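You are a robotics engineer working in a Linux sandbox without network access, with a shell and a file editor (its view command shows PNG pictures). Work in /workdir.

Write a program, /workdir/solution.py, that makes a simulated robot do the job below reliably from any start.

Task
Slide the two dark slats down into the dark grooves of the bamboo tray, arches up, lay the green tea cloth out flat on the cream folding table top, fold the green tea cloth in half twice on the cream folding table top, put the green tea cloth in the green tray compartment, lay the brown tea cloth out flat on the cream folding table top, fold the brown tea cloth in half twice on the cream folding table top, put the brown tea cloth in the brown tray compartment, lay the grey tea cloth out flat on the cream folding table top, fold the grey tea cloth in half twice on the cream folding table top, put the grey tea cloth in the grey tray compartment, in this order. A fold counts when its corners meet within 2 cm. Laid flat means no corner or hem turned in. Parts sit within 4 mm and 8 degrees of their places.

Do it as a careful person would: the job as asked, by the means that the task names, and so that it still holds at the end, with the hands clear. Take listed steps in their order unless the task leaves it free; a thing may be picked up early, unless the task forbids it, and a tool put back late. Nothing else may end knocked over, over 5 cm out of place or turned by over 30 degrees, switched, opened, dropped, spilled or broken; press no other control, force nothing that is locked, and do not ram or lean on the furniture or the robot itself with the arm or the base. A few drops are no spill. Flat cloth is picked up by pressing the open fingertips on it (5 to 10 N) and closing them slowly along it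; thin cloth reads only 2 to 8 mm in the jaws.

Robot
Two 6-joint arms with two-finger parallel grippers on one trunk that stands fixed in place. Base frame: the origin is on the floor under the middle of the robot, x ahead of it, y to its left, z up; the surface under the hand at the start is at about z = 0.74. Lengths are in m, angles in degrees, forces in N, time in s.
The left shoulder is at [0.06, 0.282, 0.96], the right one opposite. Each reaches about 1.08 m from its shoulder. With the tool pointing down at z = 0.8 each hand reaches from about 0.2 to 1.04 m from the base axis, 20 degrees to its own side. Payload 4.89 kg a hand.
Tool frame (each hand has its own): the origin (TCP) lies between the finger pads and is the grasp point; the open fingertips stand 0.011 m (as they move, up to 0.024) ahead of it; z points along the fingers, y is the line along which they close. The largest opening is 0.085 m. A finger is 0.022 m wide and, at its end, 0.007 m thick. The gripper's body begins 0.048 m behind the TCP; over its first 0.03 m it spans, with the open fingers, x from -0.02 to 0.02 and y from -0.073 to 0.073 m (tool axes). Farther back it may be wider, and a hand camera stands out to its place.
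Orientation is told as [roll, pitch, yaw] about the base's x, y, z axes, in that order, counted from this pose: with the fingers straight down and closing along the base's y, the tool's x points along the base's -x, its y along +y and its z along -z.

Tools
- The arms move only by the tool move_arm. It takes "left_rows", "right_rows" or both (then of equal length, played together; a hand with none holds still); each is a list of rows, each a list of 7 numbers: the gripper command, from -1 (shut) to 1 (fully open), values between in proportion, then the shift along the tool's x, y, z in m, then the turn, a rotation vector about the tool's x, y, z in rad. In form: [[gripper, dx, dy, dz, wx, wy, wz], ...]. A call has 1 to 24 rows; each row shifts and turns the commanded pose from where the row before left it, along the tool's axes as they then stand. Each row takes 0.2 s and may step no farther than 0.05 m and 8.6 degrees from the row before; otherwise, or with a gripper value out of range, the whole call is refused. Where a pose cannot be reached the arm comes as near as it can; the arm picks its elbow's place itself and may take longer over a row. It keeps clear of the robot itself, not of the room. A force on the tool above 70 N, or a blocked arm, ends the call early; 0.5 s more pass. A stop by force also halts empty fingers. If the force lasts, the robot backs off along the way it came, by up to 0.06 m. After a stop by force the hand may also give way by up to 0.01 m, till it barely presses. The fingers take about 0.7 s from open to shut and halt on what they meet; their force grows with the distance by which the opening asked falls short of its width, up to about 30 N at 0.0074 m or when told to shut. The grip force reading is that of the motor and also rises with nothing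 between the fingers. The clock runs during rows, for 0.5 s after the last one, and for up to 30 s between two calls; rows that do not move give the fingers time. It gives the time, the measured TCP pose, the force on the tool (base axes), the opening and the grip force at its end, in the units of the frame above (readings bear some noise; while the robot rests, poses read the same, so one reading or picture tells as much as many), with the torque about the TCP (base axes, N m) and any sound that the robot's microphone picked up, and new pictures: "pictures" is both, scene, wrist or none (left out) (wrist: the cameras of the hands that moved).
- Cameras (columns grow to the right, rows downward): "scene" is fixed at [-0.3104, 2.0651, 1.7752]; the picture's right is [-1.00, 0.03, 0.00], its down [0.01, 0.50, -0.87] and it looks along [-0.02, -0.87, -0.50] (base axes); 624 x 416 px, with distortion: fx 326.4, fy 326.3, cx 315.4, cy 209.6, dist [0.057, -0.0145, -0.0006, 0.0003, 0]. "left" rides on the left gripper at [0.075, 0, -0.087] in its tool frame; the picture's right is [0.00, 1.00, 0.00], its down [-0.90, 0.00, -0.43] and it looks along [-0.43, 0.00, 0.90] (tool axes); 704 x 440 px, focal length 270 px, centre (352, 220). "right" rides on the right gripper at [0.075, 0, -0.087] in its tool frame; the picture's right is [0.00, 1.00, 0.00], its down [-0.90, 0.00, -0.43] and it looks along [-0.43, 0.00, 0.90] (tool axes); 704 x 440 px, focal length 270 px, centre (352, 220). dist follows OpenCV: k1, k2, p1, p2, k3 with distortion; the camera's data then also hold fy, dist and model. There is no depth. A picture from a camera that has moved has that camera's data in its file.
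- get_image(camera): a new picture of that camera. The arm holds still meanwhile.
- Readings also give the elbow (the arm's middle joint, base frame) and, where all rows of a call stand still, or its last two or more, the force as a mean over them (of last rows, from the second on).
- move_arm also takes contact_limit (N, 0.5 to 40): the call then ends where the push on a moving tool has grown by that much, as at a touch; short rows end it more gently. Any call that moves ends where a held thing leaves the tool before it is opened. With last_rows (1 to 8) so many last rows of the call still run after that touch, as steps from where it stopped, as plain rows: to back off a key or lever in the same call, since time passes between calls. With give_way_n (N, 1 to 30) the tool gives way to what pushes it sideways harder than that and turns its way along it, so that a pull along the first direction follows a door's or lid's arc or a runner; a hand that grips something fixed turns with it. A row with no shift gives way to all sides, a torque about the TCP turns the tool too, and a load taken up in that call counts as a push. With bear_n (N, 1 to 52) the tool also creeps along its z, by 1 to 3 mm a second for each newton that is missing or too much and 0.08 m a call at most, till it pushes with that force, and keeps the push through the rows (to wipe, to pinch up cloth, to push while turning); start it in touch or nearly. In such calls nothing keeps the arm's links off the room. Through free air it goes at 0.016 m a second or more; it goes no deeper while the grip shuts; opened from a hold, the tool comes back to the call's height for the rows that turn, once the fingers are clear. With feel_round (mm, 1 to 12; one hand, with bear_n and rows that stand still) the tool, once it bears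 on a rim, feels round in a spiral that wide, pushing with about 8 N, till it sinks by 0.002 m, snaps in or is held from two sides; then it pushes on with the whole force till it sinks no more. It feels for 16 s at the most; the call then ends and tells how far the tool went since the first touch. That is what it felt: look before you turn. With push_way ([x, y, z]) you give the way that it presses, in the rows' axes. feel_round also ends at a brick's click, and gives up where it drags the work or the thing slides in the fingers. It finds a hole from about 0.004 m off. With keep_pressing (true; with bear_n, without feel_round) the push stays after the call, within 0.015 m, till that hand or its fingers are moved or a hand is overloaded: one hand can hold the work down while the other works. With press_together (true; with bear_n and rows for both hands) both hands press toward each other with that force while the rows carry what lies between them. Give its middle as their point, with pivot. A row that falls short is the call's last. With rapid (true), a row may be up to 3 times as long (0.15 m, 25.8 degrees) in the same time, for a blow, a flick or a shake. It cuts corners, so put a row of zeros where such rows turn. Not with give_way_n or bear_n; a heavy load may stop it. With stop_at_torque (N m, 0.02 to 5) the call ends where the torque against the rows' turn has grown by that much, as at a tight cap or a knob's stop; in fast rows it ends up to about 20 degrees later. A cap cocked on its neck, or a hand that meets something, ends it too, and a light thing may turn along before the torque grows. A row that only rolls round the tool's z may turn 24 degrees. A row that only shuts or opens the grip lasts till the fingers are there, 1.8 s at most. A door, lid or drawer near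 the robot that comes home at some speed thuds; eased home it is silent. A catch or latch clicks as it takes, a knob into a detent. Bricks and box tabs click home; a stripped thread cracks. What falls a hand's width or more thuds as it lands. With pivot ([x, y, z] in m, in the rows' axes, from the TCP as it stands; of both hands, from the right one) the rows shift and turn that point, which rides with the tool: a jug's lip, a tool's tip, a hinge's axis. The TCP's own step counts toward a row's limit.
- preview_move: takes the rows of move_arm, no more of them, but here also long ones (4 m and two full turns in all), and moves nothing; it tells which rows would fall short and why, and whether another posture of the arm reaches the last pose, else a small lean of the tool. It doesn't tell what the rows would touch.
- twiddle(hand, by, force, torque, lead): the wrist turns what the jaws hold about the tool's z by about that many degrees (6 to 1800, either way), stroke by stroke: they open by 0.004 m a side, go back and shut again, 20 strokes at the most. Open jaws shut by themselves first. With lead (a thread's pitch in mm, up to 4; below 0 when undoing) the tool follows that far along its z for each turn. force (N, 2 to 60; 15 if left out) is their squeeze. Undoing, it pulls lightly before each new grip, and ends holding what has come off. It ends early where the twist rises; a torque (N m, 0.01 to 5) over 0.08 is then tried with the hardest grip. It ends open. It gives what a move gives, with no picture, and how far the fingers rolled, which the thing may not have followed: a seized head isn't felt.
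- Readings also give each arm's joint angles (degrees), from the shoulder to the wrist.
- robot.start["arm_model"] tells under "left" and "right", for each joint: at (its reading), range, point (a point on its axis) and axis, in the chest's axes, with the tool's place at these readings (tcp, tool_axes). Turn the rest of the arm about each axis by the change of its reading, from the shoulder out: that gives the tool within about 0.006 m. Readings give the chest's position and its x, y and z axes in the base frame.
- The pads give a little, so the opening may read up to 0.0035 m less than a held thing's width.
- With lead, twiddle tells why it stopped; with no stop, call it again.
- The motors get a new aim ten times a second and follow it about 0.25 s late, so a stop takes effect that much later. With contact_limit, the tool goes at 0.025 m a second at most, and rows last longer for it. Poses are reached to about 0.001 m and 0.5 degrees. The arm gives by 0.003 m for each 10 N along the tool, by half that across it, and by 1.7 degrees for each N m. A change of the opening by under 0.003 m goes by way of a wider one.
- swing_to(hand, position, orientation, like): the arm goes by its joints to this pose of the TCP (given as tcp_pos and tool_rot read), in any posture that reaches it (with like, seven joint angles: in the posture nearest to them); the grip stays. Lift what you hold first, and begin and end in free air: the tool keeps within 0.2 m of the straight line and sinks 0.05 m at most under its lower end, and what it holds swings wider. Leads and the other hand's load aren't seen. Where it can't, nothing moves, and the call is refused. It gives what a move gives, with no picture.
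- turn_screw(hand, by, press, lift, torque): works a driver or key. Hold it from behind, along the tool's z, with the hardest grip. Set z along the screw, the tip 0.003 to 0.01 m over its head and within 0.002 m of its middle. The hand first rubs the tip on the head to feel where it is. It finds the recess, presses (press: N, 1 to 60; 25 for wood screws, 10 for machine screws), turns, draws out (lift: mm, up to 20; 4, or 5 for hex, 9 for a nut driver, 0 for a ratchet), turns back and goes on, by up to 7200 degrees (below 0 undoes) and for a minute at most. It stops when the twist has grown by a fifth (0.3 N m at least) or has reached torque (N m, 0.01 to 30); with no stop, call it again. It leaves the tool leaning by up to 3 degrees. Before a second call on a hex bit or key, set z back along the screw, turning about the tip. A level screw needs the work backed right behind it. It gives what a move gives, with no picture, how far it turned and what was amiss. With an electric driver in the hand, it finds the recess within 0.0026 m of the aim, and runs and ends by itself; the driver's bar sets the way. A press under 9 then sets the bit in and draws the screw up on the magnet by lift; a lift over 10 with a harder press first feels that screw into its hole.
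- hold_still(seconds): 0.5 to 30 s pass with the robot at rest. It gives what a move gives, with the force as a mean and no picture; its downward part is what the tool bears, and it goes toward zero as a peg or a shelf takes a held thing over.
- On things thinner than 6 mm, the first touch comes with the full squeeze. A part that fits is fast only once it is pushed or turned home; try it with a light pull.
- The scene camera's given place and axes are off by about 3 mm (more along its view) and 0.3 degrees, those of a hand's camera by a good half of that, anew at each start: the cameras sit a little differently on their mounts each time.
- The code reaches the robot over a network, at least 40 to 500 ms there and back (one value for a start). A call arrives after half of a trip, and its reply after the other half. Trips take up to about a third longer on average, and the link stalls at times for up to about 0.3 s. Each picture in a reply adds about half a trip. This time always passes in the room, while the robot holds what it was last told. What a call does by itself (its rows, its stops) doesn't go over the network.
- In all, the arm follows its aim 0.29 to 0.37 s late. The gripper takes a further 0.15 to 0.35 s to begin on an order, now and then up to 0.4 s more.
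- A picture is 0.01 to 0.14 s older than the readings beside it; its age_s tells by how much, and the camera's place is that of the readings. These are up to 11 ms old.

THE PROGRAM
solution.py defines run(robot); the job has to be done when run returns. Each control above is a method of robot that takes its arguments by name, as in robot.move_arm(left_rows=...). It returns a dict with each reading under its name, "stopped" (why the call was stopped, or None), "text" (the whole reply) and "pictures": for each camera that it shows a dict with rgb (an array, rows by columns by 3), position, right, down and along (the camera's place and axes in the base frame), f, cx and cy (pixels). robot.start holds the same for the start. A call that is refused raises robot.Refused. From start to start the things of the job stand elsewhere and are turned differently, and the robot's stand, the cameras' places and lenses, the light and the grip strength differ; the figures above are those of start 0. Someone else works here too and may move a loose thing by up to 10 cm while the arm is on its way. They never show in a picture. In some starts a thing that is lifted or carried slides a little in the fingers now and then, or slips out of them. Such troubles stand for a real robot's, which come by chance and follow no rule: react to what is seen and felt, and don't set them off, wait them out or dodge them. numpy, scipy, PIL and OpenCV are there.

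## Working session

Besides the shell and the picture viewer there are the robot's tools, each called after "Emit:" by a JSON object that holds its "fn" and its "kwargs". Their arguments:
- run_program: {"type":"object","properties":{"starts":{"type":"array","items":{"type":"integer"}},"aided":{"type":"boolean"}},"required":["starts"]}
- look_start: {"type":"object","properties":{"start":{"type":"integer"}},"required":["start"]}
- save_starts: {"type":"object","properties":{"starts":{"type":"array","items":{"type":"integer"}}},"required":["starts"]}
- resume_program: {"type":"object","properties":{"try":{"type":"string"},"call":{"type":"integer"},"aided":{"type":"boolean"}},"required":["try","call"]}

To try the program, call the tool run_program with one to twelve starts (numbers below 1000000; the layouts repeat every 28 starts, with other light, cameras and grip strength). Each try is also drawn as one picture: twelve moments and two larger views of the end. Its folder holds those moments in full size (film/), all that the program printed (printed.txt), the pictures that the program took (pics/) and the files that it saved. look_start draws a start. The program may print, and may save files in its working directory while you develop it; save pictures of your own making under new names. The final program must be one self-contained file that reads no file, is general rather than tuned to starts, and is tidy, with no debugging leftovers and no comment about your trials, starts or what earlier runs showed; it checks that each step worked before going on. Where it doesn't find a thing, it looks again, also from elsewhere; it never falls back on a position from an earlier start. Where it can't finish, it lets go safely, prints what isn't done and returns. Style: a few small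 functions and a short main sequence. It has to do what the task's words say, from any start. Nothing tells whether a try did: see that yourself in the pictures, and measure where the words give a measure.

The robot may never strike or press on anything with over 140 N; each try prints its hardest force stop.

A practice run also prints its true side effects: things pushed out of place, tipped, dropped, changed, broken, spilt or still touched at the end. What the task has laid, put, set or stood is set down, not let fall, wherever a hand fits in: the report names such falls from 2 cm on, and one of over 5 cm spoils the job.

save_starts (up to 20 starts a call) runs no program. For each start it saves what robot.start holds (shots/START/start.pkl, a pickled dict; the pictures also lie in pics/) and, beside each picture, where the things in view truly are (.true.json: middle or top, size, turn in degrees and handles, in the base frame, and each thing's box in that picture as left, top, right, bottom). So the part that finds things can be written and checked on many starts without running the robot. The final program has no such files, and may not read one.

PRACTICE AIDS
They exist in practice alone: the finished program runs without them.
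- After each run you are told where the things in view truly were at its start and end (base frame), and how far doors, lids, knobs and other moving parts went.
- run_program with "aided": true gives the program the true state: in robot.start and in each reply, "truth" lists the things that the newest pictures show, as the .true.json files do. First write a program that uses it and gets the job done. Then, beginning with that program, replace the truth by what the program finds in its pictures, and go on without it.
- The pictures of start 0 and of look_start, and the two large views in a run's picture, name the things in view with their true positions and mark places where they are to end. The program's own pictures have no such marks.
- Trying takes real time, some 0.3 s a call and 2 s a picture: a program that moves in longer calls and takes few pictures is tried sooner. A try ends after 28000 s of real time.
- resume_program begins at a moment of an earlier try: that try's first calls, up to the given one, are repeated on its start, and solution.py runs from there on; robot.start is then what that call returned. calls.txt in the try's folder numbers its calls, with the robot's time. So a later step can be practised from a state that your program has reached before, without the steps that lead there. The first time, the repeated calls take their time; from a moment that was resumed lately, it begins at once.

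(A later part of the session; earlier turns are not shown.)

```bash
cd /workdir; cat dev/p0_motion.py dev/p1_view.py
```

```text
from itertools import combinations, product, takewhile

import cv2
import numpy as np
from scipy import ndimage, optimize
from scipy.spatial.transform import Rotation

TABLE_Z = 0.74
UP = np.array([0., 0., 1.])
SHOULDER = {'left': np.array([0.06, 0.42, 0.96]), 'right': np.array([0.06, -0.42, 0.96])}
HAND_DOWN = np.diag([-1., 1., -1.])
TIP = 0.024                         # shut fingertips ahead of the TCP
OPEN = 0.085
ARM_SPAN = 0.805                    # shoulder to wrist, short of a straight elbow


class Trouble(Exception):
    """A step cannot be finished."""


# ---------------------------------------------------------------- geometry
# A pose is [x, y, z, yaw, lean x, lean y]: the place of the shut fingertips, the turn
# of the hand about the vertical and the lean of the fingers from it, in degrees.

def heading(degrees):
    return np.array([np.cos(np.radians(degrees)), np.sin(np.radians(degrees))])


def bearing(v):
    return np.degrees(np.arctan2(v[1], v[0]))


def wrap(degrees, period=360):
    return (degrees + period / 2) % period - period / 2


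def unit(v):
    return v / max(np.linalg.norm(v), 1e-9)


def dist(a, b):
    return np.linalg.norm(np.asarray(a)[:2] - np.asarray(b)[:2])


def pose(xy, height, yaw, lean=(0, 0)):
    return np.array([xy[0], xy[1], TABLE_Z + height, yaw, lean[0], lean[1]], float)


def raised(p, by):
    return p + [0, 0, by, 0, 0, 0]


def shifted(p, by, height=0.):
    return p + np.r_[by, height, 0, 0, 0]


def leaning(p, by):
    return p + np.r_[0, 0, 0, 0, by]


def axes(p):
    lean, turn = (cv2.Rodrigues(np.radians(v))[0] for v in ([p[5], -p[4], 0.], [0., 0., p[3]]))
    return lean @ turn @ HAND_DOWN


def tcp(p):
    return p[:3] - TIP * axes(p)[:, 2]


def wrist(hand, p):
    """The direction of the arm's plane, and the place of the wrist's first joint."""
    z = axes(p)[:, 2]
    middle = p[:3] - (0.242 + TIP) * z
    way = middle - SHOULDER[hand]
    offset = np.degrees(np.arcsin(min(1, 0.134 / np.hypot(*way[:2]))))
    azimuth = bearing(way) + (offset if hand == 'left' else -offset)
    out = np.append(heading(azimuth), 0)
    return azimuth, middle - 0.1 * unit(out * -z[2] + UP * (z @ out))


def arm_plane(hand, p):
    """The direction of the arm's plane, and the wrist's distance from the shoulder in it."""
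    azimuth, joint = wrist(hand, p)
    joint = joint - SHOULDER[hand]
    return azimuth, np.hypot(joint[:2] @ heading(azimuth), joint[2])


def balls(hand, p, gap):
    """Middles and radii of balls that cover the hand, its camera and its wrist."""
    finger = [(gap / 2 + 0.003, -0.012, 0.012), (gap / 2 + 0.005, -0.032, 0.014), (gap / 2 + 0.012, -0.055, 0.02),
              (0.04, -0.09, 0.03)]
    local = np.array([(0, side * y, z, radius) for side in (1, -1) for y, z, radius in finger]
                     + [(0.075, 0, -0.115, 0.038), (0, 0, -0.13, 0.05), (0, 0, -0.19, 0.05), (0, 0, -0.26, 0.055)])
    return np.vstack([p[:3] + local[:, :3] @ axes(p).T, wrist(hand, p)[1]]), np.append(local[:, 3], 0.055)


def room_between(poses, gap):
    (a, ra), (b, rb) = (balls(hand, poses[hand], gap) for hand in SHOULDER)
    return (np.linalg.norm(a[:, None] - b, axis=2) - ra[:, None] - rb).min()


def reaches(hand, p):
    azimuth, span = arm_plane(hand, p)
    return span <= ARM_SPAN + 1e-3 and abs(p[3] - azimuth) < 172


def in_reach(hand, p):
    """The pose with the fingers leaning outward as far as the arm needs to get there."""
    p = np.array(p, float)
    out = unit(p[:2] - SHOULDER[hand][:2])
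    while arm_plane(hand, p)[1] > ARM_SPAN:
        if p[4:] @ out < (45 if p[2] < TABLE_Z + 0.05 else 55):
            p[4:] += out
        else:
            p[:2] -= 0.002 * out
    azimuth = arm_plane(hand, p)[0]
    p[3] = np.clip(p[3], azimuth - 171, azimuth + 171)
    return p


# ---------------------------------------------------------------- arms

class Arms:
    """Turns poses into rows of move_arm and keeps the newest readings."""

    def __init__(self, robot):
        self.robot, self.reply = robot, robot.start
        self.aim = {hand: np.zeros(6) for hand in SHOULDER}
        self.aim = {hand: self.where(hand) for hand in SHOULDER}
        self.gap = {hand: self.width(hand) if self.width(hand) > 0.012 else 0. for hand in SHOULDER}
        self.calls = 0  #dbg

    def where(self, hand):
        turn = Rotation.from_euler('xyz', self.reply[hand + '_tool_rot'], degrees=True)
        z = -turn.apply(UP)
        lean = unit(z[:2]) * np.degrees(np.arccos(np.clip(-z[2], -1, 1)))
        yaw = (Rotation.from_rotvec([-lean[1], lean[0], 0], degrees=True) * turn).as_rotvec(degrees=True)[2]
        yaw = self.aim[hand][3] + wrap(yaw - self.aim[hand][3])
        return np.r_[self.reply[hand + '_tcp_pos'] + TIP * z, yaw, lean]

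    def force(self, hand):
        return np.array(self.reply[hand + '_ft_force'])

    def width(self, hand):
        return self.reply[hand + '_width']

    def picture(self, hand):
        self.calls += 1  #dbg
        return self.robot.get_image(camera=hand)['pictures'][hand]

    def play(self, paths, gaps=None, rest=0, **options):
        """Runs one pose a row for each hand; gaps are the openings, one or one a row. False if stopped."""
        paths = {hand: list(path) + [path[-1]] * rest for hand, path in paths.items()}
        count = len(next(iter(paths.values())))
        gaps = {hand: np.broadcast_to((gaps or {}).get(hand, self.gap[hand]), count) for hand in paths}
        for first in range(0, count, 24):
            rows = {}
            for hand, path in paths.items():
                rows[hand + '_rows'] = []
                for p, gap in zip(path[first:first + 24], gaps[hand][first:]):
                    was = axes(self.aim[hand]).T
                    row = np.r_[np.clip(2 * gap / OPEN - 1, -1, 1), was @ (tcp(p) - tcp(self.aim[hand])),
                                Rotation.from_matrix(was @ axes(p)).as_rotvec()]
                    rows[hand + '_rows'].append(row.tolist())
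                    self.aim[hand], self.gap[hand] = np.array(p), gap
            t0, s0 = time.time(), self.reply['time_s']  #dbg
            self.reply = self.robot.move_arm(**rows, **options)
            log_call(self, paths, rows, t0, s0)  #dbg
            off = {hand: np.linalg.norm(self.where(hand)[:3] - self.aim[hand][:3]) for hand in paths}
            failed = self.reply['stopped'] or (max(off.values()) > 0.02 and 'bear_n' not in options)
            for hand in paths:
                settled = rest and first + 24 >= count and np.linalg.norm(self.force(hand)) < 2.5
                if failed or 'bear_n' in options or (settled and off[hand] > 0.002):
                    self.aim[hand] = self.where(hand)
            if failed:
                return False
        return True

    def move(self, ways, gaps=None, step=0.045, turn=8., **options):
        """Takes each hand through its list of poses, both in step."""
        paths = {hand: [self.aim[hand]] for hand in ways}
        for goals in zip(*ways.values()):
            ends = {hand: (paths[hand][-1], in_reach(hand, goal)) for hand, goal in zip(ways, goals)}
            count = max(int(max(np.linalg.norm(tcp(b) - tcp(a)) / step, np.linalg.norm(b[3:] - a[3:]) / turn)) + 1
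                        for a, b in ends.values())
            for hand, (a, b) in ends.items():
                paths[hand] += [in_reach(hand, a + (b - a) * k / count) for k in range(1, count + 1)]
        limit = (0.14, 24) if options.get('rapid') else (0.048, 8.3)
        rows = {hand: [] for hand in ways}
        for k in range(1, len(next(iter(paths.values())))):
            parts = max(int(max(np.linalg.norm(tcp(p[k]) - tcp(p[k - 1])) / limit[0],
                                np.linalg.norm(p[k][3:] - p[k - 1][3:]) / limit[1])) + 1 for p in paths.values())
            for hand, p in paths.items():
                rows[hand] += list(np.linspace(p[k - 1], p[k], parts + 1)[1:])
        return self.play(rows, gaps, **options)

    def travel(self, goals, gaps=None, clear=0.11):
        """Brings empty hands to their poses, over everything that stands on the table."""
        ways = {}
        for hand, goal in goals.items():
            here = self.aim[hand]
            ways[hand] = [raised(p, max(0, TABLE_Z + clear - p[2])) for p in (here, goal)]
        for _ in range(2):
            if any(self.aim[hand][2] < TABLE_Z + clear - 0.005 for hand in goals):
                self.move({hand: way[:1] for hand, way in ways.items()})
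            if self.move({hand: way[1:] for hand, way in ways.items()}, gaps, step=0.07, turn=17, rapid=True, rest=2):
                return True
        return False

    def settle(self, hand, goal):
        """Goes to the pose and trims away the error that long moves gather."""
        for _ in range(4):
            if not self.move({hand: [goal]}, step=0.03, rest=1):
                return False
            self.aim[hand] = self.where(hand)
            if dist(self.aim[hand], goal) < 0.0005:
                break
        return True

    def grip(self, hands, gap):
        self.play({hand: [self.aim[hand]] for hand in hands}, {hand: gap for hand in hands})


# ---------------------------------------------------------------- pictures

CAMERA_PLACE = np.array([0.075, 0, -0.087])
OWN_FINGERS = np.array([[0, 440], [0, 385], [70, 335], [165, 322], [190, 305], [226, 248], [266, 248], [266, 300],
                        [240, 365], [250, 400], [280, 372], [424, 372], [454, 400], [464, 365], [438, 300],
                        [438, 248], [478, 248], [514, 305], [539, 322], [634, 335], [704, 385], [704, 440]])

# Red and blue against green, as logarithms, with the table top as white.
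TINTS = {'cream': (0, 0), 'green': (-0.36, -0.25), 'brown': (0.37, -0.17), 'grey': (-0.05, 0.105), 'blue': (-0.27, 0.25),
         'bamboo': (0.2, -0.47)}


def project(pic, points):
    rel = points - pic['position']
    depth = np.maximum(rel @ pic['along'], 1e-3)
    return np.stack([pic['cx'] + pic['f'] * (rel @ pic['right']) / depth,
                     pic['cy'] + pic['f'] * (rel @ pic['down']) / depth], -1) - 0.5


def viewpoint(hand, xy, height, yaw, tilt=-10):
    """The pose from which the camera, that high, has xy in the middle of the picture's free part."""
    p = pose((0, 0), 0, yaw, tilt * heading(yaw))
    camera = np.append(xy - height * np.tan(np.radians(tilt + 10)) * heading(yaw), TABLE_Z + height)
    p[:3] = camera - axes(p) @ (CAMERA_PLACE - TIP * UP)
    while arm_plane(hand, p)[1] > ARM_SPAN:
        p[:2] -= 0.005 * unit(p[:2] - SHOULDER[hand][:2])
    return p


def hidden(pic, arms, hand):
    """The pixels that the hand's own open fingers and the other hand cover."""
    mask = cv2.fillPoly(np.zeros(pic['rgb'].shape[:2], np.uint8), [OWN_FINGERS], 1)
    other = 'left' if hand == 'right' else 'right'
    p, half = arms.where(other), arms.width(other) / 2
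    blocks = [((-0.014, 0.014), (-half - 0.012, half + 0.012), (-0.04, 0.002)),
              ((-0.022, 0.022), (-0.075, 0.075), (-0.11, -0.045)),
              ((-0.06, 0.06), (-0.07, 0.07), (-0.34, -0.11)),
              ((0.03, 0.105), (-0.03, 0.03), (-0.16, -0.095))]
    for block in blocks:
        corners = p[:3] + np.stack(np.meshgrid(*block), -1).reshape(-1, 3) @ axes(p).T
        corners = corners[(corners - pic['position']) @ pic['along'] > 0.02]
        if len(corners) > 2:
            cv2.fillConvexPoly(mask, cv2.convexHull(project(pic, corners).astype(np.int32)), 1)
    return mask


class Plan:
    """A picture redrawn as a map of a level plane, with the base's x to the right and y downward."""

    def __init__(self, pic, covered, centre, half, height=0.002, cell=0.001):
        self.pic, self.covered = pic, covered
        self.origin, self.cell, self.height = np.asarray(centre)[:2] - half, cell, height
        steps = np.arange(int(2 * half / cell)) * cell
        self.xy = self.origin + np.stack(np.meshgrid(steps, steps), -1)
        pixels = project(pic, np.dstack([self.xy, np.full(self.xy.shape[:2], TABLE_Z + height)])).astype(np.float32)
        self.rgb = cv2.remap(np.asarray(pic['rgb'], np.float32), pixels, None, cv2.INTER_LINEAR)
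        self.seen = cv2.remap(1 - covered, pixels, None, cv2.INTER_NEAREST) > 0
        free = np.asarray(pic['rgb'])[covered == 0][::7]
        white = np.median(free[free.min(1) >= np.percentile(free.min(1), 90)], 0)
        shade = np.log((cv2.GaussianBlur(self.rgb, (0, 0), 0.7) + 3) / np.float32(white + 3))
        self.dark, self.hue = -shade.mean(2), shade[..., ::2] - shade[..., 1:2]

    def tint(self, name):
        """The cells whose colour is nearer to that one than to the others."""
        nearest = np.argmin([np.linalg.norm(self.hue - np.float32(tint), axis=2) for tint in TINTS.values()], 0)
        return self.seen & (nearest == list(TINTS).index(name))

    def dyed(self, name):
        """The cells that have more of that colour than of the table's."""
        tint = np.float32(TINTS[name])
        return self.seen & (cv2.GaussianBlur(self.hue @ tint / (tint @ tint), (0, 0), 1) > 0.45)

    def lowered(self, height):
        """Where the camera's rays through the cells meet the level plane at that height."""
        eye = self.pic['position'] - TABLE_Z * UP
        return eye[:2] + (self.xy - eye[:2]) * (eye[2] - height) / (eye[2] - self.height)

    def at(self, layer, xy):
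        cells = (np.asarray(xy) - self.origin) / self.cell
        return ndimage.map_coordinates(layer, [cells[..., 1].ravel(), cells[..., 0].ravel()],
                                       order=1).reshape(cells.shape[:-1])

    def outline(self, mask):
        contours = cv2.findContours(mask.astype(np.uint8), cv2.RETR_EXTERNAL, cv2.CHAIN_APPROX_NONE)[0]
        return self.origin + max(contours, key=cv2.contourArea)[:, 0] * self.cell


class Box:
    """A level rectangle: its middle, the bearing of its first side and its two sizes."""

    def __init__(self, centre, angle, size):
        self.centre, self.angle, self.size = np.array(centre[:2], float), angle, np.array(size, float)
        self.axes = np.array([heading(angle), heading(angle + 90)])

    def place(self, first, second):
        return self.centre + np.multiply.outer(first, self.axes[0]) + np.multiply.outer(second, self.axes[1])

    def local(self, xy):
        return (xy - self.centre) @ self.axes.T

    def holds(self, xy, margin=0.):
        return np.all(np.abs(self.local(xy)) < self.size / 2 + margin, -1)


def box_round(points, angle):
    """The smallest box round the points, with its first side within 45 degrees of the angle."""
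    angle += wrap(cv2.minAreaRect((points * 1000).astype(np.float32))[2] - angle, 90)
    frame = Box((0, 0), angle, (0, 0))
    low, high = frame.local(points).min(0), frame.local(points).max(0)
    return Box(frame.place(*(low + high) / 2), angle, high - low)


def disc(radius):
    return cv2.getStructuringElement(cv2.MORPH_ELLIPSE, (2 * radius + 1, 2 * radius + 1))


def grown(mask, radius):
    return cv2.dilate(mask.astype(np.uint8), disc(radius)) > 0


def opened(mask, radius):
    return cv2.morphologyEx(mask.astype(np.uint8), cv2.MORPH_OPEN, disc(radius)) > 0


def hull(mask):
    filled = mask.astype(np.uint8)
    return cv2.fillConvexPoly(filled, cv2.convexHull(cv2.findNonZero(filled)), 1) > 0 if mask.any() else mask


def largest(mask):
    labels, count = ndimage.label(mask)
    return labels == 1 + np.argmax(np.bincount(labels.ravel())[1:]) if count else mask > 0


def blob(mask, bridge, speck=1):
    """The largest patch of the mask, with specks left out and gaps bridged, by radii in cells."""
    return largest(~opened(~opened(mask, speck), bridge))


def cluster(mask, reach, speck=1):
    """The largest group of patches that lie within twice that many cells of each other."""
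    mask = opened(mask, speck)
    return largest(ndimage.distance_transform_edt(~mask) < reach) & mask


def look(arms, hand, xy, height, yaw, half, level=0.002, cell=0.001, others=None):
    """The plan round xy, at that level over the table, from a camera that high."""
    arms.travel({hand: viewpoint(hand, xy, height, yaw), **(others or {})}, {hand: OPEN})
    pic = arms.picture(hand)
    plan = Plan(pic, hidden(pic, arms, hand), xy, half, level, cell)
    plan.name = keep(hand, pic=pic, cov=np.packbits(hidden(pic, arms, hand)), args=(xy, half, level, cell))  #dbg
    return plan
```

```bash
cd /workdir; cat dev/p1b_survey.py dev/p1c_slats.py
```

```text
# ---------------------------------------------------------------- the tray and the table

COLOURS = ('green', 'brown', 'grey')
TRAY = (0.182, 0.502)
FLOOR = 0.007                       # of the tray, over the table
PAD = (0.145, 0.135)                # the coloured patch in a compartment
PITCH = 0.165                       # from one compartment to the next
TABLE = (1.2, 0.69)
OVERHEAD = 0.26                     # slats and grooves are seen from the same height, so that the camera's errors cancel
AWAY = pose((0.6, 0.36), 0.3, -60)  # where the left hand waits while the right one surveys


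def patches(plan, mask, least, speck=1):
    """The cells of each patch of the mask that has at least that area."""
    labels, count = ndimage.label(opened(mask, speck))
    return [labels == k for k in 1 + np.flatnonzero(np.bincount(labels.ravel())[1:] * plan.cell ** 2 > least)]


def find_pads(plan):
    """The boxes of the coloured patches that are seen whole within the tray's bamboo, by colour."""
    pads = {}
    for hole in patches(plan, plan.seen & ~plan.tint('bamboo'), 0.85 * np.prod(PAD), 5):
        hue = np.median(plan.hue[hole], 0)
        points = plan.xy[blob(hole & (np.linalg.norm(plan.hue - hue, axis=2) < 0.14), 2, 2)]
        box = box_round(points, 0) if len(points) else None
        if box and np.allclose(sorted(box.size), sorted(PAD), atol=0.008):
            pads[min(COLOURS, key=lambda colour: np.linalg.norm(hue - TINTS[colour]))] = Box(points.mean(0), box.angle, PAD)
    return pads


def tray_angle(a, b):
    """The bearing across the tray, given two points along it, such that its second axis points to the robot."""
    return bearing((a - b) * np.sign(np.linalg.norm(b) - np.linalg.norm(a))) - 90


def find_tray(arms, scene):
    """Finds the tray, first roughly by its bamboo and then from above, and the order of its compartments."""
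    pic = arms.picture('right')
    plan = Plan(pic, hidden(pic, arms, 'right'), arms.aim['right'], 0.5, FLOOR, 0.002)
    for elsewhere in product((0.55, 0.72), (-0.25, -0.05, -0.45)):
        bamboo = cluster(plan.tint('bamboo'), 8)
        xy, angle = np.array(elsewhere), 0
        if bamboo.sum() * plan.cell ** 2 > 0.006:
            box = box_round(plan.xy[bamboo], 0)
            xy, angle = box.centre, tray_angle(box.centre, box.centre + 0.01 * box.axes[np.argmax(box.size)])
        plan = look(arms, 'right', xy, 0.42, angle, 0.45, FLOOR, 0.0015, {'left': AWAY})
        pads = {colour: pad.centre for colour, pad in find_pads(plan).items()}
        if len(pads) == 3:
            ends = max(combinations(pads.values(), 2), key=lambda pair: dist(*pair))
            scene.tray = Box(np.mean(ends, 0), tray_angle(*ends), TRAY)
            scene.places = {colour: PITCH * round(scene.tray.local(xy)[1] / PITCH) for colour, xy in pads.items()}
            return
    raise Trouble('the tray is not to be seen')


def sight_tray(arms, scene, along):
    """Looks straight down on the tray at that place along it, and corrects its box by the nearest empty compartments."""
    is_found = False
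    for height in (OVERHEAD, 0.42, OVERHEAD, 0.5, OVERHEAD):
        tray = scene.tray
        if is_found and height > OVERHEAD:
            continue
        plan = look(arms, 'right', tray.place(0, along), height, tray.angle, 0.75 * height, FLOOR)
        pads = sorted(((scene.places[colour], pad) for colour, pad in find_pads(plan).items()),
                      key=lambda pair: abs(pair[0] - along))[:2]
        if pads:
            middles = [pad.centre for _, pad in pads]
            angle = tray_angle(*middles) if len(pads) > 1 else tray.angle + wrap(pads[0][1].angle - tray.angle, 90)
            scene.tray = Box(np.mean([pad.centre - place * heading(angle + 90) for place, pad in pads], 0), angle, TRAY)
            is_found = True
            log(plan.name, 'tray', len(pads), scene.tray.centre * 1000, scene.tray.angle)  #dbg
        if is_found and height == OVERHEAD and dist(scene.tray.place(0, along), tray.place(0, along)) < 0.008:
            return plan
    raise Trouble("the tray's compartments are not to be seen")


def find_table(arms, scene):
    """Finds the table's front edge, to the left of the tray."""
    tray = scene.tray
    for along in (0.4, 0.5, 0.3):
        plan = look(arms, 'left', tray.place(along, 0.2), 0.46, tray.angle - 180, 0.5, 0., 0.002)
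        top = blob(plan.seen & (plan.dark < 0.7), 4, 3)
        lines = tray.place(*np.meshgrid(along + np.linspace(-0.15, 0.25, 40), np.arange(0.65, 0.1, -0.002), indexing='ij'))
        edge = lines[np.arange(40), np.argmax(plan.at(top * 1., lines) > 0.5, 1)]
        dx, dy, *point = cv2.fitLine(np.float32(edge * 1000), cv2.DIST_L1, 0, 0.01, 0.001).ravel()
        line = Box(np.array(point) / 1000, tray.angle + wrap(bearing((dx, dy)) - tray.angle, 180), (2, 0.008))
        if np.sum(line.holds(edge) & (plan.at(plan.seen * 1., edge + 0.015 * tray.axes[1]) > 0.5)) > 20:
            end = line.local(tray.centre)[0] - TRAY[0] / 2 - 0.02
            scene.table = Box(line.place(end + TABLE[0] / 2, -TABLE[1] / 2 - 0.003), line.angle, TABLE)
            return
    raise Trouble("the table's edge is not to be seen")


# ---------------------------------------------------------------- the slats

SLAT = (0.168, 0.042)               # its length and its height
SLAT_GRIP = 0.027                   # the height at which a standing slat is gripped
SLAT_GAP = 0.018
SEATED = 0.0365                     # the hand is lower than this once the slat in it is down in its grooves


def reddish(plan):
    return plan.seen & (cv2.GaussianBlur(plan.hue @ np.float32([1, 0.5]), (0, 0), 0.6) > 0.09)


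def slat_cells(plan, tray):
    """The cells that show a slat: what is red outside the basket, or on the tray's brown patch less red than that."""
    mm, patch, floor = round(0.001 / plan.cell), Box(tray.centre, tray.angle, PAD), plan.lowered(FLOOR)
    outer, inner = patch.holds(floor, 0.004), patch.holds(floor, -0.005) & plan.seen
    red = opened(reddish(plan) & ~outer & ~hull(cluster(plan.tint('blue'), 50 * mm, 2 * mm)), mm)
    redness = cv2.GaussianBlur(plan.hue.sum(2), (0, 0), mm)
    wood = blob(inner & (redness < np.median(redness[inner]) - 0.05), 2 * mm, mm) if inner.any() else inner
    return red | outer & hull(wood | red & patch.holds(floor, 0.007))


def find_slats(plan, tray, beyond):
    """Boxes round the slats that are this far along the tray or more; a lying one's second axis points to its arch."""
    boxes = []
    for cells in patches(plan, slat_cells(plan, tray) & (tray.local(plan.xy)[..., 1] > beyond), 0.0005):
        points = plan.xy[cells]
        frame = Box((0, 0), tray.angle + wrap(bearing(np.linalg.eigh(np.cov(points.T))[1][:, 1]) - tray.angle, 180), (0, 0))
        low, high = np.percentile(frame.local(points), (0.2, 99.8), 0)
        box = Box(frame.place(*(low + high) / 2), frame.angle, high - low)
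        if abs(box.size[0] - SLAT[0]) < 0.025 and box.size[1] < 0.09 and plan.seen[grown(cells, 3)].all():
            foot = box.local(points[np.abs(box.local(points)[:, 0]) > 0.06])[:, 1].mean()
            boxes.append(Box(box.centre, wrap(box.angle + 180), box.size) if box.size[1] > 0.025 and foot > 0 else box)
    return boxes


def sight_slat(arms, scene, beyond, passed):
    """Finds the loose slat nearest to the tray's middle, bar so many passed over, and looks at it from straight above."""
    tray = scene.tray
    for place in ((0, 0.2), (0, 0.31), (0, 0), (0.15, 0.31), (0.2, 0), (0, 0.4)):
        plan = look(arms, 'right', tray.place(*place), 0.38, tray.angle, 0.42, 0.022)
        slats = sorted(find_slats(plan, tray, beyond), key=lambda box: dist(box.centre, tray.centre))
        slats = slats[passed % len(slats):][:1] if slats else []
        for _ in range(4):
            if not slats:
                break
            xy, yaw = slats[0].centre, tray.angle + wrap(slats[0].angle - tray.angle, 180)
            plan = look(arms, 'right', xy, OVERHEAD, yaw, 0.16, 0.025, 0.0005)
            slats = sorted(find_slats(plan, tray, beyond), key=lambda box: dist(box.centre, xy))
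            log(plan.name, 'slat', [(tray.local(slat.centre) * 1000, round(slat.angle), slat.size * 1000) for slat in slats[:1]])  #dbg
            if slats and dist(slats[0].centre, xy) < 0.005:
                return slats[0]
    raise Trouble('no slat is to be seen')


def has_slat(arms):
    return 0.003 < arms.width('right') < 0.008


def take_slat(arms, slat):
    """Grips the standing slat by its arch and draws it up; False if it isn't there any more."""
    grip = pose(slat.centre, SLAT_GRIP, slat.angle)
    arms.travel({'right': grip}, {'right': SLAT_GAP})
    arms.settle('right', raised(grip, 0.036))
    if arms.move({'right': [grip]}, step=0.005, contact_limit=5):
        arms.grip(['right'], 0)
        if has_slat(arms):
            arms.move({'right': [raised(grip, 0.02)]}, step=0.01)
            arms.move({'right': [raised(grip, 0.055)]}, step=0.025)
    return has_slat(arms)


def camera_skew(arms):
    """How far to the side of the fingers the camera shows the slat that they hold."""
    here, pic = arms.where('right'), arms.picture('right')
    keep('held', pic=pic)  #dbg
    hand = Box(here, here[3], (0, 0))
    covered = np.zeros(pic['rgb'].shape[:2], np.uint8)
    covered[235:] = 1
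    plan = Plan(pic, covered, hand.place(-0.065, 0), 0.05, here[2] - TABLE_Z + 0.008, 0.0002)
    local = hand.local(plan.xy)
    points = local[blob(reddish(plan) & (np.abs(local[..., 1]) < 0.009) & (local[..., 0] < -0.04), 3, 3)]
    log('skew', len(points), points[:, 1].mean() * 1000 if len(points) else None)  #dbg
    return points[:, 1].mean() if len(points) > 1000 else 0.


def set_slat(arms, tray, along):
    """Feels the held slat into its grooves, giving way at the end that catches, and pushes it home; True once it is."""
    height = lambda: arms.where('right')[2] - TABLE_Z
    arms.move({'right': [pose(tray.place(0, along), height(), tray.angle)]}, step=0.035)
    shift = 0.
    for _ in range(5):
        above = pose(tray.place(shift, along), 0.065, tray.angle)
        arms.settle('right', above)
        if not has_slat(arms):
            break
        arms.move({'right': [raised(above, -0.021)]}, step=0.002, contact_limit=3)
        before = np.inf
        while 0.046 < height() < before - 0.0025:
            before = height()
            spiral = [0.002 * np.sin(np.pi * k / 16) * heading(55 * k) for k in range(1, 17)]
            arms.play({'right': [shifted(arms.aim['right'], step) for step in spiral]}, bear_n=3.5)
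            log('wiggled', before, height(), arms.force('right'), tray.axes @ arms.reply['right_ft_torque'][:2])  #dbg
        if height() < 0.046:
            arms.play({'right': [arms.aim['right']] * 13}, bear_n=7)
            log('pushed', height(), arms.force('right'), tray.axes @ arms.reply['right_ft_torque'][:2])  #dbg
        if height() < SEATED:
            return has_slat(arms)
        shift += 0.002 * np.sign(tray.axes[1] @ arms.reply['right_ft_torque'][:2])
    return False


def stand_slat(arms, tray, hand, aside=0.):
    """Stands the held slat level on the tray's floor, slantwise in the nearest compartment, for a new grip."""
    above = pose(tray.place(0, PITCH) - aside * heading(tray.angle - 45), 0.085, tray.angle - 45)
    arms.move({hand: [raised(arms.aim[hand], max(0, above[2] - arms.aim[hand][2])), above]}, step=0.03)
    arms.move({hand: [raised(above, -0.075)]}, step=0.004, contact_limit=3)
    for force in (12, 1):
        arms.play({hand: [arms.aim[hand]] * 8}, bear_n=force)
    arms.grip([hand], SLAT_GAP)
    arms.move({hand: [raised(arms.aim[hand], 0.05)]}, step=0.02)


def raise_slat(arms, tray, slat):
    """Picks a lying slat up by its edges and turns its arch up, for the left hand to stand it; False if it isn't gripped."""
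    above = pose(slat.centre, 0.045, slat.angle)
    offered = pose(tray.place(0.06, PITCH), 0.26, tray.angle - 90, 90 * tray.axes[0])
    taken = pose(tray.place(0.056, PITCH + 0.05), 0.257, tray.angle - 90)
    back = pose(tray.place(0.02, -0.15), 0.22, offered[3])
    arms.travel({'right': above}, {'right': SLAT[1] + 0.014})
    arms.move({'right': [above]})
    arms.move({'right': [raised(above, -0.055)]}, step=0.004, contact_limit=3)
    arms.move({'right': [raised(arms.aim['right'], 0.002)]})
    arms.grip(['right'], SLAT[1] - 0.008)
    if arms.width('right') < SLAT[1] - 0.004:
        return False
    if arms.move({'right': [raised(above, 0.03), pose(offered, 0.26, offered[3]), offered]}) and arms.settle('right', offered):
        arms.travel({'left': raised(taken, 0.06)}, {'left': 0.025})
        arms.settle('left', taken)
        arms.grip(['left'], 0)
        arms.grip(['right'], SLAT[1] + 0.014)
        arms.move({'left': [shifted(taken, step @ tray.axes) for step in np.array([(0.04, 0), (0.04, 0.12)])]})
        if arms.move({'right': [back]}):
            stand_slat(arms, tray, 'left', 0.05)
        arms.travel({'left': AWAY})
    return True


def make_room(arms, tray):
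    """Draws the tray back a little with the fingertips, away from a slat that has fallen against its end."""
    start = pose(tray.place(0, 0.03), FLOOR + 0.004, tray.angle)
    arms.travel({'right': start}, {'right': 0.})
    arms.move({'right': [raised(start, 0.02), start]}, step=0.03)
    arms.play({'right': [shifted(start, -way * tray.axes[1]) for way in np.linspace(-0.01, 0.025, 15).clip(0)]}, bear_n=12)


def seat_slats(arms, scene):
    """Slides a slat down into each pair of grooves, the farther one first."""
    skew, has_room = None, False
    for along, beyond in ((-PITCH / 2, -1), (PITCH / 2, -0.06)):
        is_down, passed = False, 0
        for _ in range(9):
            plan, tray = sight_tray(arms, scene, along), scene.tray
            if is_down and plan.at(reddish(plan) * 1., tray.place(np.linspace(-0.07, 0.07, 20), along)).mean() > 0.8:
                log('SEATED', arms.reply['time_s'])  #dbg
                break
            slat, is_down = sight_slat(arms, scene, beyond, passed), False
            if not has_room and -0.005 < tray.local(slat.centre)[1] - TRAY[1] / 2 < slat.size[1] / 2 + 0.011:
                make_room(arms, tray)
                has_room = True
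            elif slat.size[1] > 0.025:
                passed += not raise_slat(arms, tray, slat)
            elif take_slat(arms, slat):
                skew = camera_skew(arms) if skew is None else skew
                is_down = set_slat(arms, tray, along - skew)
                if has_slat(arms) and not is_down:
                    stand_slat(arms, tray, 'right')
            arms.grip(['right'], max(SLAT_GAP, arms.width('right') + 0.01))
        else:
            raise Trouble('a slat does not go into its grooves')
```

```bash
cd /workdir; cat dev/p2_scene.py dev/p3_clothsee.py dev/p5_fold.py dev/p6_main.py
```

```text
# ---------------------------------------------------------------- the basket

BASKET = (0.155, 0.52)
RIM = 0.035                         # its height


def plan_work(scene):
    """Picks the place to fold at, where both hands reach, and the basket's two places: on it and aside."""
    table, tray = scene.table, scene.tray
    wall, front = table.local(tray.centre)[0] + tray.size[0] / 2, table.size[1] / 2
    scene.spot = Box(table.place(wall + 0.06 + SIDE / 2, front - 0.07 - SIDE / 2), table.angle, (SIDE, SIDE))
    scene.near, scene.aside = (Box(table.place(wall + gap + BASKET[0] / 2, front - 0.02 - BASKET[1] / 2), table.angle, BASKET)
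                               for gap in (0.055, 0.44))
    scene.shelf = Box(table.place(wall - 0.1, 0), table.angle, (0.2, table.size[1]))
    scene.park = {'left': pose(scene.spot.place(0.2, 0.17), 0.22, table.angle - 180),
                  'right': pose(scene.spot.place(-0.3, -0.08), 0.13, table.angle)}


def find_basket(arms, scene, xy):
    """Looks at the basket from above, and again from over its middle if it lies elsewhere."""
    for _ in range(4):
        plan = look(arms, 'left', xy, 0.46, scene.table.angle - 180, 0.36, RIM, 0.0015,
                    {'right': scene.park['right']} if arms.gap['right'] else None)
        blue = cluster(plan.tint('blue') & scene.table.holds(plan.xy, 0.03), 40)
        if blue.any():
            basket = box_round(plan.xy[blue], scene.table.angle)
            log(plan.name, 'basket', scene.table.local(basket.centre), basket.angle, basket.size)  #dbg
            if np.allclose(basket.size, BASKET, atol=0.02) and dist(basket.centre, xy) < 0.06:
                scene.basket = basket
                return plan
            xy = basket.centre
    raise Trouble('the basket is not to be seen')


def slide_basket(arms, scene, goal, side, along):
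    """Takes the basket by its left (1) or right (-1) wall and slides it over the table to that box."""
    there = lambda: dist(scene.basket.centre, goal.centre) < 0.02 and abs(scene.basket.angle - goal.angle) < 4
    if arms.gap['right']:
        arms.travel({'right': scene.park['right']})
    for _ in range(4):
        if not there():
            grips = [pose(box.place(side * (BASKET[0] / 2 - 0.002), along), RIM - 0.016, box.angle - 90)
                     for box in (scene.basket, goal)]
            arms.travel({'left': grips[0]}, {'left': 0.02})
            if arms.move({'left': [raised(grips[0], 0.03), grips[0]]}, step=0.03):
                arms.grip(['left'], 0)
                if holding(arms, ['left']):
                    arms.move({'left': grips[1:]}, step=0.025, turn=2)
                    scene.basket = goal
                arms.grip(['left'], 0.02)
        plan = find_basket(arms, scene, scene.basket.centre)
        if there():
            return plan
    raise Trouble('the basket cannot be slid')


def corner_pose(scene, tip):
    """The right hand's pose for pinching up that corner inside the basket, or None."""
    basket = scene.basket
    inward = np.sign(basket.axes @ heading(tip.inward))
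    place = basket.local(tip.xy) + inward * (0.014, 0.024)
    if abs(place[1]) < BASKET[1] / 2 - 0.045:
        xy = basket.place(np.clip(place[0], -0.052, 0.052), place[1])
        return next((p for p in (raised(tilted(xy, basket.angle, tilt), 0.004) for tilt in range(0, 20, 3))
                     if reaches('right', p)), None)


def take_from_basket(arms, scene):
    """Pinches up the cloth by its plainest corner; gives the bearing from that corner into the cloth, or None."""
    whole = slide_basket(arms, scene, scene.near, -1, 0.13)
    cells = heap_cells(scene, whole)
    if not cells.any():
        return None
    xy = whole.xy[cells].mean(0)
    close = look(arms, 'right', xy, 0.3, scene.basket.angle, 0.2, 0.005, others={'left': scene.park['left']})
    cloths = [Cloth(plan, heap_cells(scene, plan)) for plan in (close, Plan(whole.pic, whole.covered, xy, 0.2, 0.005))]
    tips = [tip for cloth in cloths if cloth.outline is not None for tip in cloth.sharp_points()]
    for tip in sorted(tips, key=lambda tip: 0.1 * scene.misses * RANDOM.normal() - tip.score):
        goal = corner_pose(scene, tip)
        if goal is not None:
            draw(close.name, cloths[0], [goal], tips); log(close.name, 'fetch', scene.colour, tip.score, scene.basket.local(tip.xy))  #dbg
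            return tip.inward if pinch(arms, {'right': goal}, gap=0.03) else None


def heap_cells(scene, plan):
    cells = blob(plan.tint(scene.colour) & scene.basket.holds(plan.xy, -0.004), round(0.008 / plan.cell), 2)
    return cells & (cells.sum() * plan.cell ** 2 > 0.003)


def take_stray(arms, scene):
    """Looks over the tray and the table for the cloth and pinches it up where no wall is near; False if it isn't seen."""
    tray = scene.tray
    for place in ((0.05, scene.places[scene.colour]), (0.25, 0.1), (0.2, -0.15)):
        plan = look(arms, 'right', tray.place(*place), 0.4, tray.angle, 0.35, FLOOR, others={'left': scene.park['left']})
        local, patch = tray.local(plan.xy), Box(tray.place(0, scene.places[scene.colour]), tray.angle, PAD)
        cells = plan.dyed(scene.colour) & plan.tint(scene.colour) & scene.table.holds(plan.xy, -0.004)
        cells &= ~patch.holds(plan.xy, 0.004) | grown(stripes(plan) & patch.holds(plan.xy, -0.006), 25)
        depth = ndimage.distance_transform_edt(blob(cells, 5, 4))
        free = ~tray.holds(plan.xy, 0.028) | (np.abs(local[..., 0]) < 0.055) & (np.abs(wrap(local[..., 1], PITCH)) < 0.05)
        free &= ~scene.basket.holds(plan.xy, 0.028) & (np.linalg.norm(plan.xy - SHOULDER['right'][:2], axis=2) < 0.95)
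        if (depth * free).max() > 12:
            xy = plan.xy.reshape(-1, 2)[np.argmax(depth * free)]
            goal = in_reach('right', pose(xy, 0.004 + FLOOR * tray.holds(xy), bearing(xy - SHOULDER['right'][:2])))
            log(plan.name, 'stray', tray.local(xy))  #dbg
            pinch(arms, {'right': goal})
            return True
    return False


def fetch(arms, scene):
    """Lifts the cloth out of the basket, or from where it has got to, and draws it out on the cleared table."""
    for scene.misses in range(6):
        is_new, scene.is_new = scene.is_new, False
        if is_new or heap_cells(scene, find_basket(arms, scene, scene.basket.centre)).any():
            inward = take_from_basket(arms, scene)
        else:
            slide_basket(arms, scene, scene.aside, -1, 0.13)
            inward = None
            if not take_stray(arms, scene):
                return []
        if holding(arms, ['right']) and not arms.gap['right']:
            path = hang(arms, scene, 'right', inward)
            if holding(arms, ['right']):
                slide_basket(arms, scene, scene.aside, -1, 0.13)
                return drag(arms, 'right', path)
    raise Trouble(f'the {scene.colour} cloth cannot be picked up')


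# ---------------------------------------------------------------- seeing cloth

SIDE = 0.245                        # of a tea cloth
STRIPE = 0.0175                     # from a hem to the stripe along it


class Tip:
    """A point of a cloth's outline; score tells how much it looks like a corner of the cloth itself."""

    def __init__(self, index, xy, inward, angle):
        self.index, self.xy, self.inward, self.angle = index, xy, inward, angle
        self.score, self.held = 0., False


class Cloth:
    """What one picture shows of a cloth, given the cells that have its colour."""

    def __init__(self, plan, cells):
        self.plan, self.mask = plan, ndimage.binary_fill_holes(blob(cells, 7, 2))
        self.area = self.mask.sum() * plan.cell ** 2
        self.outline = plan.outline(self.mask) if self.area > 0.002 else None
        self.depth = cv2.distanceTransform(self.mask.astype(np.uint8), cv2.DIST_L2, 5) * plan.cell
        if self.outline is not None:
            ridges = cv2.morphologyEx(-plan.dark, cv2.MORPH_TOPHAT, disc(7))
            self.stripes = np.clip(ridges / max(0.1, np.percentile(ridges[self.mask], 95)) * 2 - 0.4, 0, 1)

    def corner_fit(self, xy, inward):
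        """How well the picture of a corner, with its stripe, fits near that place and bearing."""
        run = np.arange(0.006, 0.043, 0.004)
        beside = lambda *offsets: np.array([[(a, b) for a in run] for b in offsets])
        edges = [np.concatenate([beside(b), beside(b)[..., ::-1]]) for b in (0.004, -0.004)]
        shifts = np.stack(np.meshgrid(*[np.arange(-0.004, 0.0041, 0.002)] * 2), -1).reshape(-1, 1, 1, 2)
        best = (0, inward)
        for handed, turn, spread in product((1, -1), range(-15, 16, 5), (39, 45, 51)):
            frame = np.array([heading(inward + turn - spread * handed), heading(inward + turn + spread * handed)])
            read = lambda layer, lines: self.plan.at(layer, xy + shifts + lines @ frame)
            inside, outside = (read(self.depth, lines).clip(0, 0.001).mean((1, 2)) * 1000 for lines in edges)
            stripe = read(self.stripes, beside(STRIPE - 0.002, STRIPE + 0.002)).max(1).mean(1)
            plain = 1 - read(self.stripes, beside(0.006, STRIPE + 0.011, STRIPE + 0.02)).mean((1, 2))
            best = max(best, ((inside ** 3 * (1 - outside) ** 2 * stripe ** 2 * plain ** 3).max(), inward + turn))
        return best

    def point(self, index):
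        back, ahead = (self.outline[(index + k) % len(self.outline)] - self.outline[index] for k in (-18, 18))
        angle = (bearing(ahead) - bearing(back)) % 360
        return Tip(index, self.outline[index], bearing(back) + angle / 2, angle)

    def sharp_points(self):
        points = [self.point(k) for k in range(len(self.outline))]
        angles = np.array([point.angle + 1e-6 * point.index for point in points])
        tips = [points[k] for k in np.flatnonzero(angles == ndimage.minimum_filter1d(angles, 31, mode='wrap'))
                if angles[k] < 135]
        for tip in tips:
            tip.score, tip.inward = self.corner_fit(tip.xy, tip.inward)
        return tips

    def corners(self, angle):
        """The box round the cloth, and the points of the outline that lie farthest into its corners, in turn."""
        box = box_round(self.outline, angle)
        return box, [self.point(np.argmax(self.outline @ heading(box.angle + turn))) for turn in (135, 45, -45, -135)]

    def arc(self, a, b):
        """The shorter stretch of the outline between two of its points."""
        low, high = sorted((a.index, b.index))
        return min(self.outline[low:high + 1], np.vstack([self.outline[high:], self.outline[:low + 1]]), key=len)

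    def bow(self, a, b):
        """How far the outline strays from the straight line between two of its points."""
        return np.abs((self.arc(a, b) - a.xy) @ heading(bearing(b.xy - a.xy) + 90)).max()

    def pinch_place(self, xy, across, gap, inset):
        """The place nearest to xy at which both open fingertips, closing along across, stand on cloth."""
        places = xy + np.stack(np.meshgrid(*[np.arange(-0.05, 0.051, 0.0015)] * 2), -1).reshape(-1, 2)
        reach = (gap / 2 + 0.0035) * heading(across)
        depth = np.minimum(*(self.plan.at(self.depth, places + side * reach) for side in (1, -1)))
        return places[np.argmin(np.linalg.norm(places - xy, axis=1) + 20 * np.maximum(0, inset - depth))]


# ---------------------------------------------------------------- folding

def is_rectangle(cloth, angle, size):
    """Whether the layers lie on each other so that they fill a rectangle of that size."""
    if cloth.outline is None:
        return False
    box, corners = cloth.corners(angle)
    sides = np.array([dist(corners[k].xy, corners[k - 1].xy) for k in range(4)])
    log('rect?', (box.size * 1000).round(), (sides * 1000).round(), round(box.angle), cloth.area / box.size.prod())  #dbg
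    return np.all(np.abs(box.size - size) < 0.028) and cloth.area > 0.77 * box.size.prod()


def set_down(arms, paths, way, lean):
    """Lays the hanging cloth down along the paths with the fingers trailing, and draws them off it forward."""
    paths = {hand: [leaning(p, -lean * way * min(1, k / 3)) for k, p in enumerate(path)] for hand, path in paths.items()}
    if not lay(arms, paths) or len(holding(arms, paths)) < len(paths):
        return False
    let_go(arms, paths, 0.018)
    return arms.move({hand: [shifted(path[-1], 0.015 * way, 0.02)] for hand, path in paths.items()}, step=0.01)


def double(arms, scene, goals, way, reach, force):
    """Lifts the cloth by the line between the two poses till both halves hang, and lays it down that far that way."""
    if len(pinch(arms, goals, force=force)) == 2:
        middle = np.mean([p[:2] for p in goals.values()], 0)
        goals = {hand: shifted(p, 0.0015 * unit(middle - p[:2])) for hand, p in goals.items()}
        paths = {hand: lay_path(pose(p[:2] + reach * way, 0.006, p[3], p[4:]), way, 0.11, 0.05) for hand, p in goals.items()}
        if arms.move({hand: [raised(p, 0.13)] for hand, p in goals.items()}, step=0.03) and set_down(arms, paths, way, 30):
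            return True
    put_down(arms, scene)
    return False


def fold_first(arms, scene, cloth):
    """Doubles the flat cloth between the middles of its left and right hems; gives the strip if it is neat."""
    corners = cloth.corners(scene.spot.angle)[1]
    hems = {'right': cloth.arc(corners[0], corners[3]), 'left': cloth.arc(corners[1], corners[2])}
    middles = {hand: hem[np.argmin(np.abs(np.linalg.norm(hem - hem[0], axis=1) - np.linalg.norm(hem - hem[-1], axis=1)))]
               for hand, hem in hems.items()}
    along = unit(middles['left'] - middles['right'])
    goals = edge_poses(scene, {'right': middles['right'] + 0.014 * along, 'left': middles['left'] - 0.014 * along})
    if goals: draw(cloth.plan.name, cloth, list(goals.values()))  #dbg
    reach = 0.085 - scene.spot.local(middles['right'])[1]
    if not goals:
        lift_by_one(arms, scene, cloth, cloth.sharp_points())
    elif double(arms, scene, goals, heading(bearing(along) + 90), reach, 7):
        strip = look_at_cloth(arms, scene, scene.spot.place(0.02, 0.03), 0.36)
        return strip if is_rectangle(strip, scene.spot.angle, (SIDE, SIDE / 2)) else None


def fold_second(arms, scene, strip):
    """Doubles the strip across its middle, with the hands leaning apart; gives the square if it is neat."""
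    box, corners = strip.corners(scene.spot.angle)
    front, back = (corners[0].xy + corners[1].xy) / 2, (corners[2].xy + corners[3].xy) / 2
    line = Box((front + back) / 2, bearing(corners[1].xy + corners[2].xy - corners[0].xy - corners[3].xy), box.size)
    row = line.place(0, np.arange(-0.1, 0.1, 0.001))
    row = row[strip.plan.at(strip.depth, row) > 0.009]
    for lean in range(6, 40, 2):
        goals = {'right': tilted(row[5], line.angle + 90, 0), 'left': tilted(row[-1], line.angle - 90, lean)}
        if room_between(goals, PINCH) > 0.017:
            break
    draw(strip.plan.name, strip, list(goals.values())); log('room', lean, [reaches(h, p) for h, p in goals.items()])  #dbg
    if double(arms, scene, goals, -line.axes[0], scene.spot.local(line.centre)[0] + 0.06, 10):
        return look_at_square(arms, scene)


def look_at_square(arms, scene):
    square = look_at_cloth(arms, scene, scene.spot.place(-0.01, 0.03), 0.28)
    return square if is_rectangle(square, scene.spot.angle, (SIDE / 2, SIDE / 2)) else None


def take_folded(arms, scene, square):
    """Pins the folded cloth with one finger and scoops up its last fold with the other; True if all layers are held."""
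    for _ in range(3):
        box = box_round(square.outline, scene.spot.angle)
        row = box.place(np.arange(-0.1, 0.1, 0.001), 0)
        edge = row[square.plan.at(square.depth, row) > 0.0005][0]
        goal = pose(edge + (PINCH / 2 - 0.004) * box.axes[0], 0.003, box.angle - 90, 5 * box.axes[0])
        draw(square.plan.name, square, [goal])  #dbg
        arms.travel({'left': scene.park['left']})
        side_photo(arms, square)  #dbg
        approach(arms, {'right': goal}, PINCH)
        nip(arms, {'right': SCOOP * box.axes[0]}, PINCH, 8)
        if arms.width('right') > 2 * HOLDING:
            return arms.move({'right': [raised(arms.aim['right'], 0.15)]}, step=0.03)
        arms.move({'right': [raised(arms.aim['right'], -0.016)]})
        let_go(arms, ['right'])
        square = look_at_square(arms, scene)
        if not square:
            break
    return False


def put_in_tray(arms, scene):
    """Draws the hanging square over the tray's rim into its compartment."""
    tray, along = scene.tray, scene.places[scene.colour]
    path = [pose(tray.place(across, along), height, tray.angle - 90) for across, height in
            ((0.125, 0.15), (0.08, 0.11), (0.025, 0.07), (-0.02, 0.038), (-0.037, 0.024), (-0.035, 0.016))]
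    if not set_down(arms, {'right': path}, -tray.axes[0], 20):
        put_down(arms, scene)


def stripes(plan):
    ridges = cv2.morphologyEx(-plan.dark, cv2.MORPH_TOPHAT, disc(5))
    return opened(plan.seen & (ridges > 0.3) & ~plan.tint('bamboo'), 1)


def is_in_tray(arms, scene):
    """Whether the cloth lies within its compartment with its stripes straight and side by side."""
    plan = sight_tray(arms, scene, scene.places[scene.colour])
    room = Box(scene.tray.place(0, scene.places[scene.colour]), scene.tray.angle, (TRAY[0] - 0.012, PITCH - 0.015))
    lines = stripes(plan) & room.holds(plan.xy)
    slope = np.gradient(cv2.GaussianBlur(lines * 1., (0, 0), 2))
    slope = slope[0] + 1j * slope[1]
    order = abs((slope ** 2).sum()) / max(1e-9, (abs(slope) ** 2).sum())
    spilt = opened(plan.tint(scene.colour) & room.holds(plan.xy, 0.04) & (np.abs(room.local(plan.xy)[..., 0]) > TRAY[0] / 2), 3)
    log(plan.name, 'intray', lines.sum(), order, spilt.sum())  #dbg
    return lines.sum() > 400 and order > 0.75 and spilt.sum() < 50


# ---------------------------------------------------------------- the job

class Scene:
    """What has been found so far."""

    def __init__(self):
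        self.basket = self.home = None


def put_away(arms, scene, colour):
    """Lays that cloth out, folds it twice and puts it in its compartment; what comes out untidy is done again."""
    scene.colour, scene.is_new = colour, True
    laid = None
    for _ in range(12):
        laid = fetch(arms, scene) if laid is None else []
        cloth = flatten(arms, scene, laid)
        if cloth is None:
            laid = None
            continue
        log('FLAT', arms.reply['time_s'])  #dbg
        strip = fold_first(arms, scene, cloth)
        square = strip and fold_second(arms, scene, strip)
        log('FOLDED', bool(strip), bool(square), arms.reply['time_s'])  #dbg
        if square and take_folded(arms, scene, square):
            put_in_tray(arms, scene)
            if is_in_tray(arms, scene):
                log('PLACED', arms.reply['time_s'])  #dbg
                return
            laid = None
    raise Trouble(f'the {colour} cloth does not come out neatly folded')


def survey_table(arms, scene):
    """Finds the table and the basket, and draws the basket up beside the tray."""
    find_table(arms, scene)
    plan_work(scene)
    find_basket(arms, scene, scene.tray.place(0.25, 0.04))
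    scene.home = scene.basket
    slide_basket(arms, scene, scene.near, 1, 0.1)


def put_basket_back(arms, scene):
    slide_basket(arms, scene, scene.near, -1, 0.13)
    slide_basket(arms, scene, scene.home, 1, 0.1)
```

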